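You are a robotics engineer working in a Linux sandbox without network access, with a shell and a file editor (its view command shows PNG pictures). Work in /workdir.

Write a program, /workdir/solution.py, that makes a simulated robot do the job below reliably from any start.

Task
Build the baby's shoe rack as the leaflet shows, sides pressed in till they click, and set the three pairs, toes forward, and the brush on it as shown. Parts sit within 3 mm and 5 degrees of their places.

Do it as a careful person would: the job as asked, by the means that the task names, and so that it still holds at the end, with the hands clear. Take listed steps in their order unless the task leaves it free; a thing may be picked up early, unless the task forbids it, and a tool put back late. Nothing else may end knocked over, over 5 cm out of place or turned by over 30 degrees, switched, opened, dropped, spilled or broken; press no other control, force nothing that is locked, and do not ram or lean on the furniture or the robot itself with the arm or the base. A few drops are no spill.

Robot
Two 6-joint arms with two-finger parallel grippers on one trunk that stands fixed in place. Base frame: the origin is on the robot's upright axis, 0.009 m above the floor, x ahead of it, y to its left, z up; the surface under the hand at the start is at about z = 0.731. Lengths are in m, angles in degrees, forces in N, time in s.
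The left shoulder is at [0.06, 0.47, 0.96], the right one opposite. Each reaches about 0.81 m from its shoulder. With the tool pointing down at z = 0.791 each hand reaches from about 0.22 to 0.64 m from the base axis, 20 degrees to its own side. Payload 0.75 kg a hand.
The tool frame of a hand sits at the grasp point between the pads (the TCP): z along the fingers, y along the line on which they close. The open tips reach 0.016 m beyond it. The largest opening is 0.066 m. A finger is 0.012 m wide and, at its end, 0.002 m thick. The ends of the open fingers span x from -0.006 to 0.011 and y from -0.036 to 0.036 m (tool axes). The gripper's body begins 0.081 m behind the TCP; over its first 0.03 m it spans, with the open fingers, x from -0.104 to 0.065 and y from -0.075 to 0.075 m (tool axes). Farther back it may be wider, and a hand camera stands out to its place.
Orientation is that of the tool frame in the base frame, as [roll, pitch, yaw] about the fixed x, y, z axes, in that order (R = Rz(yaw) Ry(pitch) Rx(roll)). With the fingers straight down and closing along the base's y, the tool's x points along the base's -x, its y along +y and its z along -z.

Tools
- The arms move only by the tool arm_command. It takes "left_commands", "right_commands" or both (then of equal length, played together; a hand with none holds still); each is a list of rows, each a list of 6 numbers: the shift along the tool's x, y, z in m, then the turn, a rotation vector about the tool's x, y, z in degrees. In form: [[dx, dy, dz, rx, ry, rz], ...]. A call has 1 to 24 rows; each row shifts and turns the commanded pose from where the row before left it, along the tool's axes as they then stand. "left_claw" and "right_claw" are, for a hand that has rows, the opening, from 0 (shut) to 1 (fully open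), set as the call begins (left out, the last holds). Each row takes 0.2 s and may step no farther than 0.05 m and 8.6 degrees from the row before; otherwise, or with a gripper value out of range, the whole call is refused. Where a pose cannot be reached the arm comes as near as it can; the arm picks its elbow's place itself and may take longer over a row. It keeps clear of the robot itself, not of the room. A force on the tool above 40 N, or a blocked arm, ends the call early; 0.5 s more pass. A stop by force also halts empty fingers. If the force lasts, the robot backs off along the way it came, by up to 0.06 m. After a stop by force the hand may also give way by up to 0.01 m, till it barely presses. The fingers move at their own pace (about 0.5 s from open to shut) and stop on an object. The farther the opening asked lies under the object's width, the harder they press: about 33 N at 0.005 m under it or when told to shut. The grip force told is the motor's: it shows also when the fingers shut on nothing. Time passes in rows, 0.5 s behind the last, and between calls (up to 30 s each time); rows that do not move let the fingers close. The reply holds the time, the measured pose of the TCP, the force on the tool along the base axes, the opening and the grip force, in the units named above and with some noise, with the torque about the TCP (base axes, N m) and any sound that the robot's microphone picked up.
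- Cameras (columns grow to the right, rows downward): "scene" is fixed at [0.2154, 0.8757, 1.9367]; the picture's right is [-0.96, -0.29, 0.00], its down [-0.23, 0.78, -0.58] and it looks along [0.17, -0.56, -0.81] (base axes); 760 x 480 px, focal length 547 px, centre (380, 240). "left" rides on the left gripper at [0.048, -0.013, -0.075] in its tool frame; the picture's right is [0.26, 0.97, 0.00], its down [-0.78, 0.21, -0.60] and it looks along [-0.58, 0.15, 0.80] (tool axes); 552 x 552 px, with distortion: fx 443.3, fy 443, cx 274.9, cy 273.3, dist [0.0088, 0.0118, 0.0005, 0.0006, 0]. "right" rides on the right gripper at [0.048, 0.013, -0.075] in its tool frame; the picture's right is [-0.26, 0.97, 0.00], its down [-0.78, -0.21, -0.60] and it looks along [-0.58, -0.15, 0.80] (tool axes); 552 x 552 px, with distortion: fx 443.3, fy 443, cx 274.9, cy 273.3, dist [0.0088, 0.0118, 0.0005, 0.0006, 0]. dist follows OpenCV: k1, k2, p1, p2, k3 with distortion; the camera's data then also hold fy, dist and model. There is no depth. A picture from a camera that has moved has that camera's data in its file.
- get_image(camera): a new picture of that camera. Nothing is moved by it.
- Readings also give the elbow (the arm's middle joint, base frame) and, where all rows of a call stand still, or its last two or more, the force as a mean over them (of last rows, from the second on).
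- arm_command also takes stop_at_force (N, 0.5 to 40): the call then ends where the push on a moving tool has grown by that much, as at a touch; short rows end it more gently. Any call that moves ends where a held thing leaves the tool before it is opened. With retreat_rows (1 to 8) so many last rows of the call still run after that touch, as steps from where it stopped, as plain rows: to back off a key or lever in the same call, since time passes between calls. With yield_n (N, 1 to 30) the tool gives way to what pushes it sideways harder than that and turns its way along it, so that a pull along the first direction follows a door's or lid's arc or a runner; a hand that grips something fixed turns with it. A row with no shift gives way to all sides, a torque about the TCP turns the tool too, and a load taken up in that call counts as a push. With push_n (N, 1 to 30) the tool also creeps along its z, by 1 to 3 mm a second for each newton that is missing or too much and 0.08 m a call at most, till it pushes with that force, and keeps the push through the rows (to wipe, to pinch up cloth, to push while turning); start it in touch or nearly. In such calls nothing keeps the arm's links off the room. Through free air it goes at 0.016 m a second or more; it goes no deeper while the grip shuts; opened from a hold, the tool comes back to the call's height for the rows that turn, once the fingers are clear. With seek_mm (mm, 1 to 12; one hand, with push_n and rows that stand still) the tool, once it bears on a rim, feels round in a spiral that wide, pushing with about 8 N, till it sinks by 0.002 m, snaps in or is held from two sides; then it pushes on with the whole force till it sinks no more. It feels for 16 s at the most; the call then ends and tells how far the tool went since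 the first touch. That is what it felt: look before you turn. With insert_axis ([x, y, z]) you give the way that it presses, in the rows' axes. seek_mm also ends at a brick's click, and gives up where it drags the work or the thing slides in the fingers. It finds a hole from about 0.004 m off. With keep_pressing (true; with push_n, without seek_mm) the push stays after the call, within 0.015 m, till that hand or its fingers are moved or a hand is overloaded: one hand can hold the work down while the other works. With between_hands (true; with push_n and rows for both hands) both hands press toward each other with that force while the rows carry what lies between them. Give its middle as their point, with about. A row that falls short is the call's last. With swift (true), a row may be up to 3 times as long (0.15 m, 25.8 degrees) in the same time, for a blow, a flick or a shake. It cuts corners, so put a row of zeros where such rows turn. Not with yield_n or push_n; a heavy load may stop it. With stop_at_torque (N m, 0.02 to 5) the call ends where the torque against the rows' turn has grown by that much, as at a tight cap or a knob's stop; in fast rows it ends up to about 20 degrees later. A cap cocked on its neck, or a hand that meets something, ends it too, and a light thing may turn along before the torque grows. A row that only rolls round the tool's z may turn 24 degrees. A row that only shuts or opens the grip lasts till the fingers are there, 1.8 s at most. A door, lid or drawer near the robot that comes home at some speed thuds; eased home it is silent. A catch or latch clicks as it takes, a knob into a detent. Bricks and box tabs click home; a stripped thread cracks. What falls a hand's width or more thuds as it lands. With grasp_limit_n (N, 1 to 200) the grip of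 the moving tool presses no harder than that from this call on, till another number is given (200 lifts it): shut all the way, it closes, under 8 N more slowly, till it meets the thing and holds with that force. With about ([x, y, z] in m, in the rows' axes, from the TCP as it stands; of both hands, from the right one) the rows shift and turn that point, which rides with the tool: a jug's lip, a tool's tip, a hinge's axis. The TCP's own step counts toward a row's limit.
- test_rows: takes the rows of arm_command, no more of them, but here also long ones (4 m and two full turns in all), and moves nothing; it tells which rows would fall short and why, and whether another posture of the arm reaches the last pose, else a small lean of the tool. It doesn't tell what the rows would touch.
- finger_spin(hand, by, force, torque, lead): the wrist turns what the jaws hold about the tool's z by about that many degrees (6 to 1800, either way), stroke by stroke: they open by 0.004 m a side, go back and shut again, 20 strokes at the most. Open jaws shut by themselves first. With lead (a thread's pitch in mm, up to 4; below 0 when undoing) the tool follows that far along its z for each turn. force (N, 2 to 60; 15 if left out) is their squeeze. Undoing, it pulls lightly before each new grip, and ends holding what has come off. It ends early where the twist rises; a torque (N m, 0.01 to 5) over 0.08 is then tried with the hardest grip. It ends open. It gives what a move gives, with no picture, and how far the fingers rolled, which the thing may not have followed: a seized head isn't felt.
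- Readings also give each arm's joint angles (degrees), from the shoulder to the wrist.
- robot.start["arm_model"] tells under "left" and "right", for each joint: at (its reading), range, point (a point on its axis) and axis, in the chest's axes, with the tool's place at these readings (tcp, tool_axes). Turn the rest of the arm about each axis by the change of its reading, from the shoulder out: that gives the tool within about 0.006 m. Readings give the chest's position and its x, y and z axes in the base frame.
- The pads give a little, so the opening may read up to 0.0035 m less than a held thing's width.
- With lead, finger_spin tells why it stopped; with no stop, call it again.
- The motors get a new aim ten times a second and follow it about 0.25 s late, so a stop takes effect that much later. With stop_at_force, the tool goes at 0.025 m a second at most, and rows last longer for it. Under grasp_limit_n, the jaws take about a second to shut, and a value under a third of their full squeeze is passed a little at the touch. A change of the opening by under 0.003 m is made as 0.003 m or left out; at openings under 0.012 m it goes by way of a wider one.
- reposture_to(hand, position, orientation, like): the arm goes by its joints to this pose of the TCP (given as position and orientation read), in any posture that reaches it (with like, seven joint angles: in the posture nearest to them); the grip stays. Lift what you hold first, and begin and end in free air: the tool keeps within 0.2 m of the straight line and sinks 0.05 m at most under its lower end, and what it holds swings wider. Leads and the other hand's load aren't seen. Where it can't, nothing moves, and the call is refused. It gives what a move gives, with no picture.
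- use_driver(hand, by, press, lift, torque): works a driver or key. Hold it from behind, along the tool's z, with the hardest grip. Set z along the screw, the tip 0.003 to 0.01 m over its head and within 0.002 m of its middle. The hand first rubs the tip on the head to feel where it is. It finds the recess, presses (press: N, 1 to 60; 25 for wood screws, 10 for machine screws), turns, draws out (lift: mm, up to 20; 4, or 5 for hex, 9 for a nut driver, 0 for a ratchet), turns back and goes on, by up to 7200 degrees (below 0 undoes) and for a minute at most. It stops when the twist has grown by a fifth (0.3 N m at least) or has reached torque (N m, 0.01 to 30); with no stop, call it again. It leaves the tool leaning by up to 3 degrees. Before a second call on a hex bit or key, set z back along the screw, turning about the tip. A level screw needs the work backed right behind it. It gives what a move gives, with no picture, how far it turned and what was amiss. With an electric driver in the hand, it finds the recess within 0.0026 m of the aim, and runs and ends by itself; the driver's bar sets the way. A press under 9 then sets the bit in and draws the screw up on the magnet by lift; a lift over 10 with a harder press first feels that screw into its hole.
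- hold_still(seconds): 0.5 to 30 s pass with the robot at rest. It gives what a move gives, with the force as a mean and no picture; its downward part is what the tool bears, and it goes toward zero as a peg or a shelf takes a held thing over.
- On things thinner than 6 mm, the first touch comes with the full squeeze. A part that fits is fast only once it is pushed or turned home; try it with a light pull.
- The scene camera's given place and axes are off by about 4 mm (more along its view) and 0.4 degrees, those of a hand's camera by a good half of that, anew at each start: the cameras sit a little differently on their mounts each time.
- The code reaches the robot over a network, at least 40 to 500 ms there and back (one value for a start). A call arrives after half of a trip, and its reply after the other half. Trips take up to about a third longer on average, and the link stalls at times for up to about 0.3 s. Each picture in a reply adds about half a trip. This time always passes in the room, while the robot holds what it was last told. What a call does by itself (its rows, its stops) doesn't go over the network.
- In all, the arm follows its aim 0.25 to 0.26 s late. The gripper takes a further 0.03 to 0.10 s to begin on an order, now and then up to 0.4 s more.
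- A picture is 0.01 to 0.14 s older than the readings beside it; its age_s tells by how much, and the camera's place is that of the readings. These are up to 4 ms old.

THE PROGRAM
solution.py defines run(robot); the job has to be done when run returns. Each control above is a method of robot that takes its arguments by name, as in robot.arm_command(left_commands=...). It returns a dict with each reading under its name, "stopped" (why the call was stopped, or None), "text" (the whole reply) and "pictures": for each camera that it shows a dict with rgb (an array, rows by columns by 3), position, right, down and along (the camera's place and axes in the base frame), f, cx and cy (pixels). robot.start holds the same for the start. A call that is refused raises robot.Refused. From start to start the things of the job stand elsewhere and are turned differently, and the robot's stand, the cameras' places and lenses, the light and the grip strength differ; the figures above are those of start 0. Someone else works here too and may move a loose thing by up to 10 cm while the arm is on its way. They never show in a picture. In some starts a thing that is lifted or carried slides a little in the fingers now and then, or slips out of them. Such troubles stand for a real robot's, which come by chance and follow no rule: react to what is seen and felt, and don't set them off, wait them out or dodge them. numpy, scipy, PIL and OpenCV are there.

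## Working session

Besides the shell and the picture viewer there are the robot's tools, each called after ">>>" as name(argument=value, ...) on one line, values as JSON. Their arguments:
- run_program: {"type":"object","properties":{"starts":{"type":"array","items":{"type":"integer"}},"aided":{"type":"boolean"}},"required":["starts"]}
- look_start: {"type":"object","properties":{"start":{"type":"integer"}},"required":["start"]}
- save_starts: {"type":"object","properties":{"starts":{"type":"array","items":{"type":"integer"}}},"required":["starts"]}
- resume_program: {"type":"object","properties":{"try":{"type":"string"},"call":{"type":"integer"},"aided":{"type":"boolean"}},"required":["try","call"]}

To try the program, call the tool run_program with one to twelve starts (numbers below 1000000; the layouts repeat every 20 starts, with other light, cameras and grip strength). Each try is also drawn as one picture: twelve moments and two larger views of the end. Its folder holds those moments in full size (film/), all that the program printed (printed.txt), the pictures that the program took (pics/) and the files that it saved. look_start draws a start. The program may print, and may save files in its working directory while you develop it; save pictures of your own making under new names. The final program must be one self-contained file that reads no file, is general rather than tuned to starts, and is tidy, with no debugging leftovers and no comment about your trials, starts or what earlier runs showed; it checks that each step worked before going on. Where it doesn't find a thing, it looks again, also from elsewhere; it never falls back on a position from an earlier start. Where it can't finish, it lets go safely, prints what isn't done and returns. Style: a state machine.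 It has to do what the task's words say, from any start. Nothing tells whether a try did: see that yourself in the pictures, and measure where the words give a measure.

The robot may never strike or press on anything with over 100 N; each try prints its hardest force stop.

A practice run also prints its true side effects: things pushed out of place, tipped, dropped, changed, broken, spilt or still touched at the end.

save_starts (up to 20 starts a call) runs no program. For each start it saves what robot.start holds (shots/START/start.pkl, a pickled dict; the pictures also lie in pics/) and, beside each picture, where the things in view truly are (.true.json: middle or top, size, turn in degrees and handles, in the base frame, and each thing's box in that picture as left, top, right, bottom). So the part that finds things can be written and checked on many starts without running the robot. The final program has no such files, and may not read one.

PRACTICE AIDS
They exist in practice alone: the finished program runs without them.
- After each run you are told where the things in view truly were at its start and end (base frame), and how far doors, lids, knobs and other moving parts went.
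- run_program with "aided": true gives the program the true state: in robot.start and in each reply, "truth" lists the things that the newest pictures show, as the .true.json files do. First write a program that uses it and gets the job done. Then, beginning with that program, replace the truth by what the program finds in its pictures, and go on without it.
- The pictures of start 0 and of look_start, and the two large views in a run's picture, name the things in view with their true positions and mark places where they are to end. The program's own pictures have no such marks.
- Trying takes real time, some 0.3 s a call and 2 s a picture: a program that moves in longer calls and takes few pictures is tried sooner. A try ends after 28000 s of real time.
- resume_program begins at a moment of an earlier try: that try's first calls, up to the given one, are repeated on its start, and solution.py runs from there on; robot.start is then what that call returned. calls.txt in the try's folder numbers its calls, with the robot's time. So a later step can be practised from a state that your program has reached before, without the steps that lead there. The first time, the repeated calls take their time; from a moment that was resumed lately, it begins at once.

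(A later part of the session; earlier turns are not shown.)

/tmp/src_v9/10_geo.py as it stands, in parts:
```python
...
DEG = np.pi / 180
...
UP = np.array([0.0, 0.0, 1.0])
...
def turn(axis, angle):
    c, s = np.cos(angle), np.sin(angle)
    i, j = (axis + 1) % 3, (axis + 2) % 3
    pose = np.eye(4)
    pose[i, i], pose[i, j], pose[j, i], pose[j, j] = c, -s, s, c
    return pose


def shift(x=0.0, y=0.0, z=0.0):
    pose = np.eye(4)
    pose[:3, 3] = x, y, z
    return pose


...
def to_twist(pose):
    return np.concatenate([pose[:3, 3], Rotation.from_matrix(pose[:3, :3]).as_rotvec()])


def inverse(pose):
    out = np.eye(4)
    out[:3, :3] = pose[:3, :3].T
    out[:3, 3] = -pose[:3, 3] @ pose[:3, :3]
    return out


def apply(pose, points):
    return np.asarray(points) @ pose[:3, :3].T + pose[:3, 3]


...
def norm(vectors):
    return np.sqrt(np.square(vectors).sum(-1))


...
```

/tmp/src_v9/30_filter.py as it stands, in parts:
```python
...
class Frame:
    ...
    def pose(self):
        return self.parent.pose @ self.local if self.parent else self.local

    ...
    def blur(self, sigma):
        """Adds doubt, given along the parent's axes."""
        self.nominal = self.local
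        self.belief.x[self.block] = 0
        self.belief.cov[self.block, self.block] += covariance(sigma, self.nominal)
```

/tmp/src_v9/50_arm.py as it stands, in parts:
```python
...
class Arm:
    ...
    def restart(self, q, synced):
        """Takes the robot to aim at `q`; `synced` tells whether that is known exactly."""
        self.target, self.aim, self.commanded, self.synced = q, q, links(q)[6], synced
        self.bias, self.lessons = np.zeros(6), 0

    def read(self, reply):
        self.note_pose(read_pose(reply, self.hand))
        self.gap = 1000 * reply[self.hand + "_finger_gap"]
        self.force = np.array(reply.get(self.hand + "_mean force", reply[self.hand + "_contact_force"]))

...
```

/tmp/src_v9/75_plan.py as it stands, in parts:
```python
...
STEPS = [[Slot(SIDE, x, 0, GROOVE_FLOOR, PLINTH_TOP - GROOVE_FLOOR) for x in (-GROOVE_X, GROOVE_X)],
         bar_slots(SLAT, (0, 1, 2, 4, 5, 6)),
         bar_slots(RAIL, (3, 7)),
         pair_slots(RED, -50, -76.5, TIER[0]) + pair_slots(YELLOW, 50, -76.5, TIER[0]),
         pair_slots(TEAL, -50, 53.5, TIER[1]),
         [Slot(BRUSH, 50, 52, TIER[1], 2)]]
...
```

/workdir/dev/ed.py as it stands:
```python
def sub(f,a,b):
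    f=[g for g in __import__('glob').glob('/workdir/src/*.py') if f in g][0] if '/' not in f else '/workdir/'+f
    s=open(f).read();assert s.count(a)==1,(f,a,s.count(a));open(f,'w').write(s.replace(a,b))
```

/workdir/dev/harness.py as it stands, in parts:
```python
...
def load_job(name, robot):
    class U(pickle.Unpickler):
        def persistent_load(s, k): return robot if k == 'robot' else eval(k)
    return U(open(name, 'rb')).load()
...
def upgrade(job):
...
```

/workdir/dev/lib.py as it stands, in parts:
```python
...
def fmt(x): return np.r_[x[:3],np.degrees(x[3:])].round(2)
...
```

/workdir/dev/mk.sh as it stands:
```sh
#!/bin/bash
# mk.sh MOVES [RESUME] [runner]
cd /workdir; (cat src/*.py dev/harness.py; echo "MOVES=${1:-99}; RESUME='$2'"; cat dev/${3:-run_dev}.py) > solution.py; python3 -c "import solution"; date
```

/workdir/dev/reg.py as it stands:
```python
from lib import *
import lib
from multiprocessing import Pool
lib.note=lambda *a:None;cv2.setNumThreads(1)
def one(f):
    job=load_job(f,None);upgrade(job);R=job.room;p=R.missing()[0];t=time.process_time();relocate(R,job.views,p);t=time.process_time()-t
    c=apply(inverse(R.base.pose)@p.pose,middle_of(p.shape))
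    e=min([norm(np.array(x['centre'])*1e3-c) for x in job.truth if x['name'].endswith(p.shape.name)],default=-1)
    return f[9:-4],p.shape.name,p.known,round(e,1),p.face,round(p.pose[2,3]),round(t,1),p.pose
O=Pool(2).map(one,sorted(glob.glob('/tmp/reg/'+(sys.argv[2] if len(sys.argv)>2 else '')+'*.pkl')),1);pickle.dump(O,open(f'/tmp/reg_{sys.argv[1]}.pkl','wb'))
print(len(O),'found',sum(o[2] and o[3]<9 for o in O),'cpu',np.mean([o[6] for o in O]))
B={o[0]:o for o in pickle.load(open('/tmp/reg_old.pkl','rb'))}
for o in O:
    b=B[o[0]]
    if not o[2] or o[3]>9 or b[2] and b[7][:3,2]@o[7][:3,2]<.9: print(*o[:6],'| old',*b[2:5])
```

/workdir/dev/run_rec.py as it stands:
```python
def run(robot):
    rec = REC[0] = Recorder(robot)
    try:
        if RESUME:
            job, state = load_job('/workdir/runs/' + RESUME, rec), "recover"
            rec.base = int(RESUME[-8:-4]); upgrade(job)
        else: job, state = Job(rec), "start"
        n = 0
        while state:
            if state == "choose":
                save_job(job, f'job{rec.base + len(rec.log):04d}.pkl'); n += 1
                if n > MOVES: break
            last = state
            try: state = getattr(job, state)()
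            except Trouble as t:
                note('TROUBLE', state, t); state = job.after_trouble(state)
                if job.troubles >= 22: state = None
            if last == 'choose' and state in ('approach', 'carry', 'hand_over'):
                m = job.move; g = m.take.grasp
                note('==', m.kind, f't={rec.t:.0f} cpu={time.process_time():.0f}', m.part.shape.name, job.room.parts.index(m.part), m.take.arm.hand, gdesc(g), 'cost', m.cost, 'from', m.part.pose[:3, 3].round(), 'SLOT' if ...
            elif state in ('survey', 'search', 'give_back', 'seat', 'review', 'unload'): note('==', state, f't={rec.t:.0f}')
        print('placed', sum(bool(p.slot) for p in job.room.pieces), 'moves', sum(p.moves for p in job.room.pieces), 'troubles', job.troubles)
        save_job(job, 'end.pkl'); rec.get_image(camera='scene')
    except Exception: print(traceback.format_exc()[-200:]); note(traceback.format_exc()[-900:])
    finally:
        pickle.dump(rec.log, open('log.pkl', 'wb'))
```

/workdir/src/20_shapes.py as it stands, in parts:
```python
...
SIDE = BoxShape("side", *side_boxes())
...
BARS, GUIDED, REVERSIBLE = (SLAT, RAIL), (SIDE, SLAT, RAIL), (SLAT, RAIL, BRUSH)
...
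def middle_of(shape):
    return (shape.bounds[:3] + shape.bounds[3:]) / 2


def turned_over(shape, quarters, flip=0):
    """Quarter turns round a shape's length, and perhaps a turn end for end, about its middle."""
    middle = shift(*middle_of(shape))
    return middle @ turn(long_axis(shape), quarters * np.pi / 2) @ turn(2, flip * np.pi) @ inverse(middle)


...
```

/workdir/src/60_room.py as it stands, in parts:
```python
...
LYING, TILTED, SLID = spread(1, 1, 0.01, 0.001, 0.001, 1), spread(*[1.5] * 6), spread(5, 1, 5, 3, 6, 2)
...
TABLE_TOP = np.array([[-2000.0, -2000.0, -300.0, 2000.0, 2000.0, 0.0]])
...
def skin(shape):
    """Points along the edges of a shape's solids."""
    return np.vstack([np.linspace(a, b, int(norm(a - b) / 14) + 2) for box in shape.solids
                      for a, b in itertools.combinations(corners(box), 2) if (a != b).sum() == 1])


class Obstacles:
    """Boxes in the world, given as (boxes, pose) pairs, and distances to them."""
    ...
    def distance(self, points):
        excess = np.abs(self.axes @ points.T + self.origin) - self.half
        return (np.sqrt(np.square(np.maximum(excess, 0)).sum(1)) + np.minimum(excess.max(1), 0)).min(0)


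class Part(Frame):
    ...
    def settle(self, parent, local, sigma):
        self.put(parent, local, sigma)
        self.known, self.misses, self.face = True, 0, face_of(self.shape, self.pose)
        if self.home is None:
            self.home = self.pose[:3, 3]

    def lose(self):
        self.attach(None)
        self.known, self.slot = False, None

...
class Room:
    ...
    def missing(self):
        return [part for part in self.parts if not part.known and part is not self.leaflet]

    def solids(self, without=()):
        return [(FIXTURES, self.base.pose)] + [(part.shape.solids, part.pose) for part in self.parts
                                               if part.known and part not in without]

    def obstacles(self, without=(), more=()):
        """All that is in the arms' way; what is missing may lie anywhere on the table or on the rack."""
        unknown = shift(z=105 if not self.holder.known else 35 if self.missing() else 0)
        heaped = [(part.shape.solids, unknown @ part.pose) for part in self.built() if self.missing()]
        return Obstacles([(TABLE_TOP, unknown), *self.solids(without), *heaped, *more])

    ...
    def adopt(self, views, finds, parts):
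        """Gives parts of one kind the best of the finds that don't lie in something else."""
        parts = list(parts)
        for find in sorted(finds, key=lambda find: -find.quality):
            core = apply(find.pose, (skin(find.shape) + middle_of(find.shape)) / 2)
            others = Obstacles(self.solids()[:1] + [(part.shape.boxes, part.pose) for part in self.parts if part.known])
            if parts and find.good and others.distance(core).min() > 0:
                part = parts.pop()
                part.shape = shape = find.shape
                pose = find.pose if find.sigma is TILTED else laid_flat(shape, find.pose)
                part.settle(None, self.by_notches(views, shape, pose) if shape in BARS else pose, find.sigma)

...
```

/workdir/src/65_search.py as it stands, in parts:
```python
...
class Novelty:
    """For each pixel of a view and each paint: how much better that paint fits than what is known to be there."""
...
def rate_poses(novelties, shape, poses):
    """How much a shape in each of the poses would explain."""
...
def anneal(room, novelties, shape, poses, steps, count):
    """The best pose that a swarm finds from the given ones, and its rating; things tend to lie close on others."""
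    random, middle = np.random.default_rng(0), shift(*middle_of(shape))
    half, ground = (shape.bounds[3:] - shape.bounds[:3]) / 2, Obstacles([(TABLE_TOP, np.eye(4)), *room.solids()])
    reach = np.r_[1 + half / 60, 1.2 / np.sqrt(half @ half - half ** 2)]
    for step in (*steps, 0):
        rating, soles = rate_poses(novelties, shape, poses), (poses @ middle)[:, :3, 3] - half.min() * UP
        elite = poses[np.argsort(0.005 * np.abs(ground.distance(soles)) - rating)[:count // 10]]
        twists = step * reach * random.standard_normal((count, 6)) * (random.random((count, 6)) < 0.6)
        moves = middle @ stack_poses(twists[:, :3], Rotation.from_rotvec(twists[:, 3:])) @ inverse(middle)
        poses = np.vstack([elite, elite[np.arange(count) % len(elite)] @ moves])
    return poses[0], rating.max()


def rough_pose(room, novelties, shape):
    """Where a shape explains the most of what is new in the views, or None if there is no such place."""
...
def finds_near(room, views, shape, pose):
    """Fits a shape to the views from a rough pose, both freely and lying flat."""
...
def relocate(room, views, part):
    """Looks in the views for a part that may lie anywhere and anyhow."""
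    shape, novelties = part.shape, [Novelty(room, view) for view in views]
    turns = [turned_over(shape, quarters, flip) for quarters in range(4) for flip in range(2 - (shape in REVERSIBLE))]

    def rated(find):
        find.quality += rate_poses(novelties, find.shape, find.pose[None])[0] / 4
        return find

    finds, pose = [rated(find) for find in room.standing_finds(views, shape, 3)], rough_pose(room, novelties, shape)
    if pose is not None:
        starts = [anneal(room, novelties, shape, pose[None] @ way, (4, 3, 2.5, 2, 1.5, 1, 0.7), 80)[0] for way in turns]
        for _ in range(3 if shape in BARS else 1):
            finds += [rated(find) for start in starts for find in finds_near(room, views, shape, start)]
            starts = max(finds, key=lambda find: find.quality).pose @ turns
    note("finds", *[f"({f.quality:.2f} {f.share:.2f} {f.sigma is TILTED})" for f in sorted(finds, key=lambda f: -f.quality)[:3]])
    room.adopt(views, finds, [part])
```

```bash
cd /workdir/dev; export OMP_NUM_THREADS=1 OPENBLAS_NUM_THREADS=1; cat > j301.py <<'E'
from lib import *
import lib
lib.note=lambda *a:None;np.set_printoptions(precision=0)
T=np.load('/tmp/true301b.npy')
for f in(1115,1155,1064):
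  job=load_job(f'/tmp/reg/045_start301_{f}.pkl',None);R=job.room;sh=R.missing()[0].shape;vs=job.views;N=[Novelty(R,v) for v in vs];E=lambda p:fmt(to_twist(inverse(T)@p));print(f,'true %.2f'%rate_poses(N,sh,T[None])[0])
  for k in range(3):
    p=rough_pose(R,N,sh);A=sorted([anneal(R,N,sh,p[None]@turned_over(sh,q,fl),(4,3,2.5,2,1.5,1,.7),80) for q in range(4) for fl in range(2)],key=lambda a:-a[1])
    for a,r in A[:2]:
        F=list(finds_near(R,vs,sh,a))[0];print('  ',k,'%.2f'%r,E(a),E(F.pose),'%.2f %.2f %.2f'%(F.share,F.quality,rate_poses(N,sh,F.pose[None])[0]))
E
python3 j301.py
```

```text
1115 true 1.35
   0 1.65 [-8.  1.  5.  0.  1.  1.] [-0.  0. -0.  1.  0. -0.] 0.92 0.42 1.33
   0 0.82 [-25.   2.  21.   1.  45.  -2.] [-23.  -4.  16.   0.  15.  -6.] 0.52 0.25 1.28
   1 1.63 [-10.   2.   7.   1.   5.   0.] [-4. -0.  3. -1.  5. -3.] 0.86 0.40 1.36
   1 1.07 [-22.   2.  21.  -1.  32.   1.] [-16.   2.  10.  -0.  10.  -5.] 0.69 0.33 1.49
   2 1.67 [-16.   2.  10.  -2.   1.  -5.] [-1.  0.  1.  0.  2. -1.] 0.93 0.43 1.36
   2 1.10 [-24.   4.  22.  -1.  31.   2.] [-25.   2.  16.  -1.   8.  -4.] 0.74 0.35 1.26
1155 true 1.30
   0 1.47 [-2. -2.  2. -5. -5. -6.] [-0.  1.  0.  2.  0. -0.] 0.80 0.41 1.36
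   0 0.82 [-13.  -1.  12.  -2.  35.  -2.] [-6. -0.  3. -2.  8. -4.] 0.69 0.28 1.33
   1 1.47 [-3. -2.  3.  0.  2. -1.] [ 1.  1. -1.  1. -4.  0.] 0.80 0.39 1.25
   1 0.71 [ -3.  -5.   1.  -6. -21.   0.] [-0.  0.  0.  1.  0. -1.] 0.83 0.41 1.37
   2 1.46 [-2. -2.  2. -2. -4. -4.] [-0.  0. -0.  1. -0. -0.] 0.80 0.41 1.37
   2 0.75 [-14.   1.  13.  -3.  36.   2.] [-11.   1.  10.   3.   5.   2.] 0.44 0.19 0.84
1064 true 1.06
   0 1.17 [-3. -1.  1. -1.  3. -3.] [-0. -1.  0.  0.  0.  1.] 0.76 0.41 1.08
   0 0.38 [ -8.  -6.   5.   8.  13. 174.] [ -9.  -5.   4.  -7.  17. 175.] 0.36 0.12 0.28
   1 1.14 [-3. -1.  1. -1.  1. -4.] [ 1. -1.  0.  1.  0.  2.] 0.77 0.40 1.06
   1 0.48 [ -8.  -5.   4.  -7. -22.  -5.] [-1. -1.  1. -0.  0.  0.] 0.76 0.40 1.09
   2 1.16 [-0. -1.  1.  0.  1. -1.] [ 0. -1.  0.  0. -0.  1.] 0.78 0.40 1.05
   2 0.69 [  2.  -1.   0.  -6. -19.  -1.] [ 1.  0. -1.  1. -1.  1.] 0.77 0.43 1.13
```

```bash
cd /workdir/dev; export OMP_NUM_THREADS=1 OPENBLAS_NUM_THREADS=1; python3 - <<'E'
from lib import *
T=np.load('/tmp/true301b.npy');job=load_job(f'/tmp/reg/045_start301_1115.pkl',None);R=job.room;p=R.missing()[0];sh=p.shape
O=Obstacles([(q.shape.boxes,q.pose) for q in R.parts if q.known]);print(O.distance(apply(T,(skin(sh)+middle_of(sh))/2)).min(),O.distance(apply(T,skin(sh))).min(),O.distance(apply(T,sh.grid.reshape(-1,3))).min())
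out=[]
for o in pickle.load(open('/tmp/reg_new.pkl','rb')):
    if o[2]:
        R=load_job(f'/tmp/reg/{o[0]}.pkl',None).room;sh=R.missing()[0].shape;G=Obstacles([(TABLE_TOP,np.eye(4)),*R.solids()]);out.append(G.distance(apply(o[7],skin(sh))-8*UP).min())
print(np.sort(out)[-8:])
E
```

```text
3.248538467493333 -3.772638943832888 -3.1710692812469006
[-5.504 -5.434 -5.34  -5.281 -5.103 -4.621 -2.829  1.016]
```

```bash
cd /workdir/dev; export OMP_NUM_THREADS=1 OPENBLAS_NUM_THREADS=1; cat > k301.py <<'E'
from lib import *
import lib
lib.note=lambda *a:None;np.set_printoptions(precision=0)
T=np.load('/tmp/true301b.npy');_r=rough_pose;last=[]
def rp(*a): last[:]=[_r(*a)];return last[0]
lib.rough_pose=rp
for f in map(int,sys.argv[1:]):
  job=load_job(f'/tmp/reg/045_start301_{f}.pkl',None);R=job.room;p=R.missing()[0];vs=job.views;E=lambda p:fmt(to_twist(inverse(T)@p));ok=0
  for k in range(12):
    relocate(R,vs,p)
    if p.known and norm(E(p.pose)[:3])<6: ok+=1
    else: print(f,k,'rough',E(last[0]),p.known and E(p.pose))
    p.lose()
  print(f,ok)
E
(python3 k301.py 1115 1064 & python3 k301.py 1155 1076; wait)
```

```text
1155 9 rough [-13.  -2.  10. -12.   2. -19.] False
1155 10 rough [-12.  -3.   8.  -9.  -2. -16.] False
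1155 10
1076 12
1115 1 rough [-16.   0.  11.   2.   5.  -2.] False
1115 5 rough [-13.   2.   9.  -1.   2.  -3.] False
1115 7 rough [-11.   0.   8.  -0.   5.  -0.] False
1115 8 rough [-14.   1.   8.  -7.  -2. -11.] False
1115 9 rough [-14.  -1.   9.  -3.   5.  -9.] False
1115 11 rough [-19.   1.  14.  -2.  10.  -7.] [-46.   1.  29.   4.  26.  -3.]
1115 6
1064 3 rough [-20.   4.   4.  -8.  -1. -31.] False
1064 11
```

```bash
cd /workdir/dev; export OMP_NUM_THREADS=1 OPENBLAS_NUM_THREADS=1; python3 - <<'E'
from ed import sub
sub('65_search','for _ in range(3 if shape in BARS else 1):','for _ in range(1 if shape is SIDE else 3):')
sub('65_search','''        starts = [anneal(room, novelties, shape, pose[None] @ way, (4, 3, 2.5, 2, 1.5, 1, 0.7), 80)[0] for way in turns]
''','''        starts = [anneal(room, novelties, shape, start[None], (4, 3, 2.5, 2, 1.5, 1, 0.7), 80)[0]
                  for start in pose @ turns]
''')
sub('65_search','Obstacles([(TABLE_TOP, np.eye(4)), *room.solids()])','room.ground()')
sub('60_room','''    def obstacles(self, without''','''    def ground(self):
        """All that a part may lie on."""
        return Obstacles([(TABLE_TOP, np.eye(4)), *self.solids()])

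    def obstacles(self, without''')
sub('60_room',"the best of the finds that don't lie in something else.","the best of the finds that neither float nor lie in something else.")
sub('60_room','''            if parts and find.good and others.distance(core).min() > 0:
''','''            floats = self.ground().distance(apply(find.pose, skin(find.shape)) - 8 * UP).min() > 3
            if parts and find.good and others.distance(core).min() > -1.5 and not floats:
''')
E
(python3 k301.py 1115 1064 & python3 k301.py 1155; wait)
```

```text
1155 12
1115 12
1064 12
```

```bash
cd /workdir/dev; export OMP_NUM_THREADS=1 OPENBLAS_NUM_THREADS=1; python3 reg.py new
```

```text
66 found 65 cpu 8.33030303030303
031_start111_155 side True 245.9 0 0 | old True 245.9 0
```

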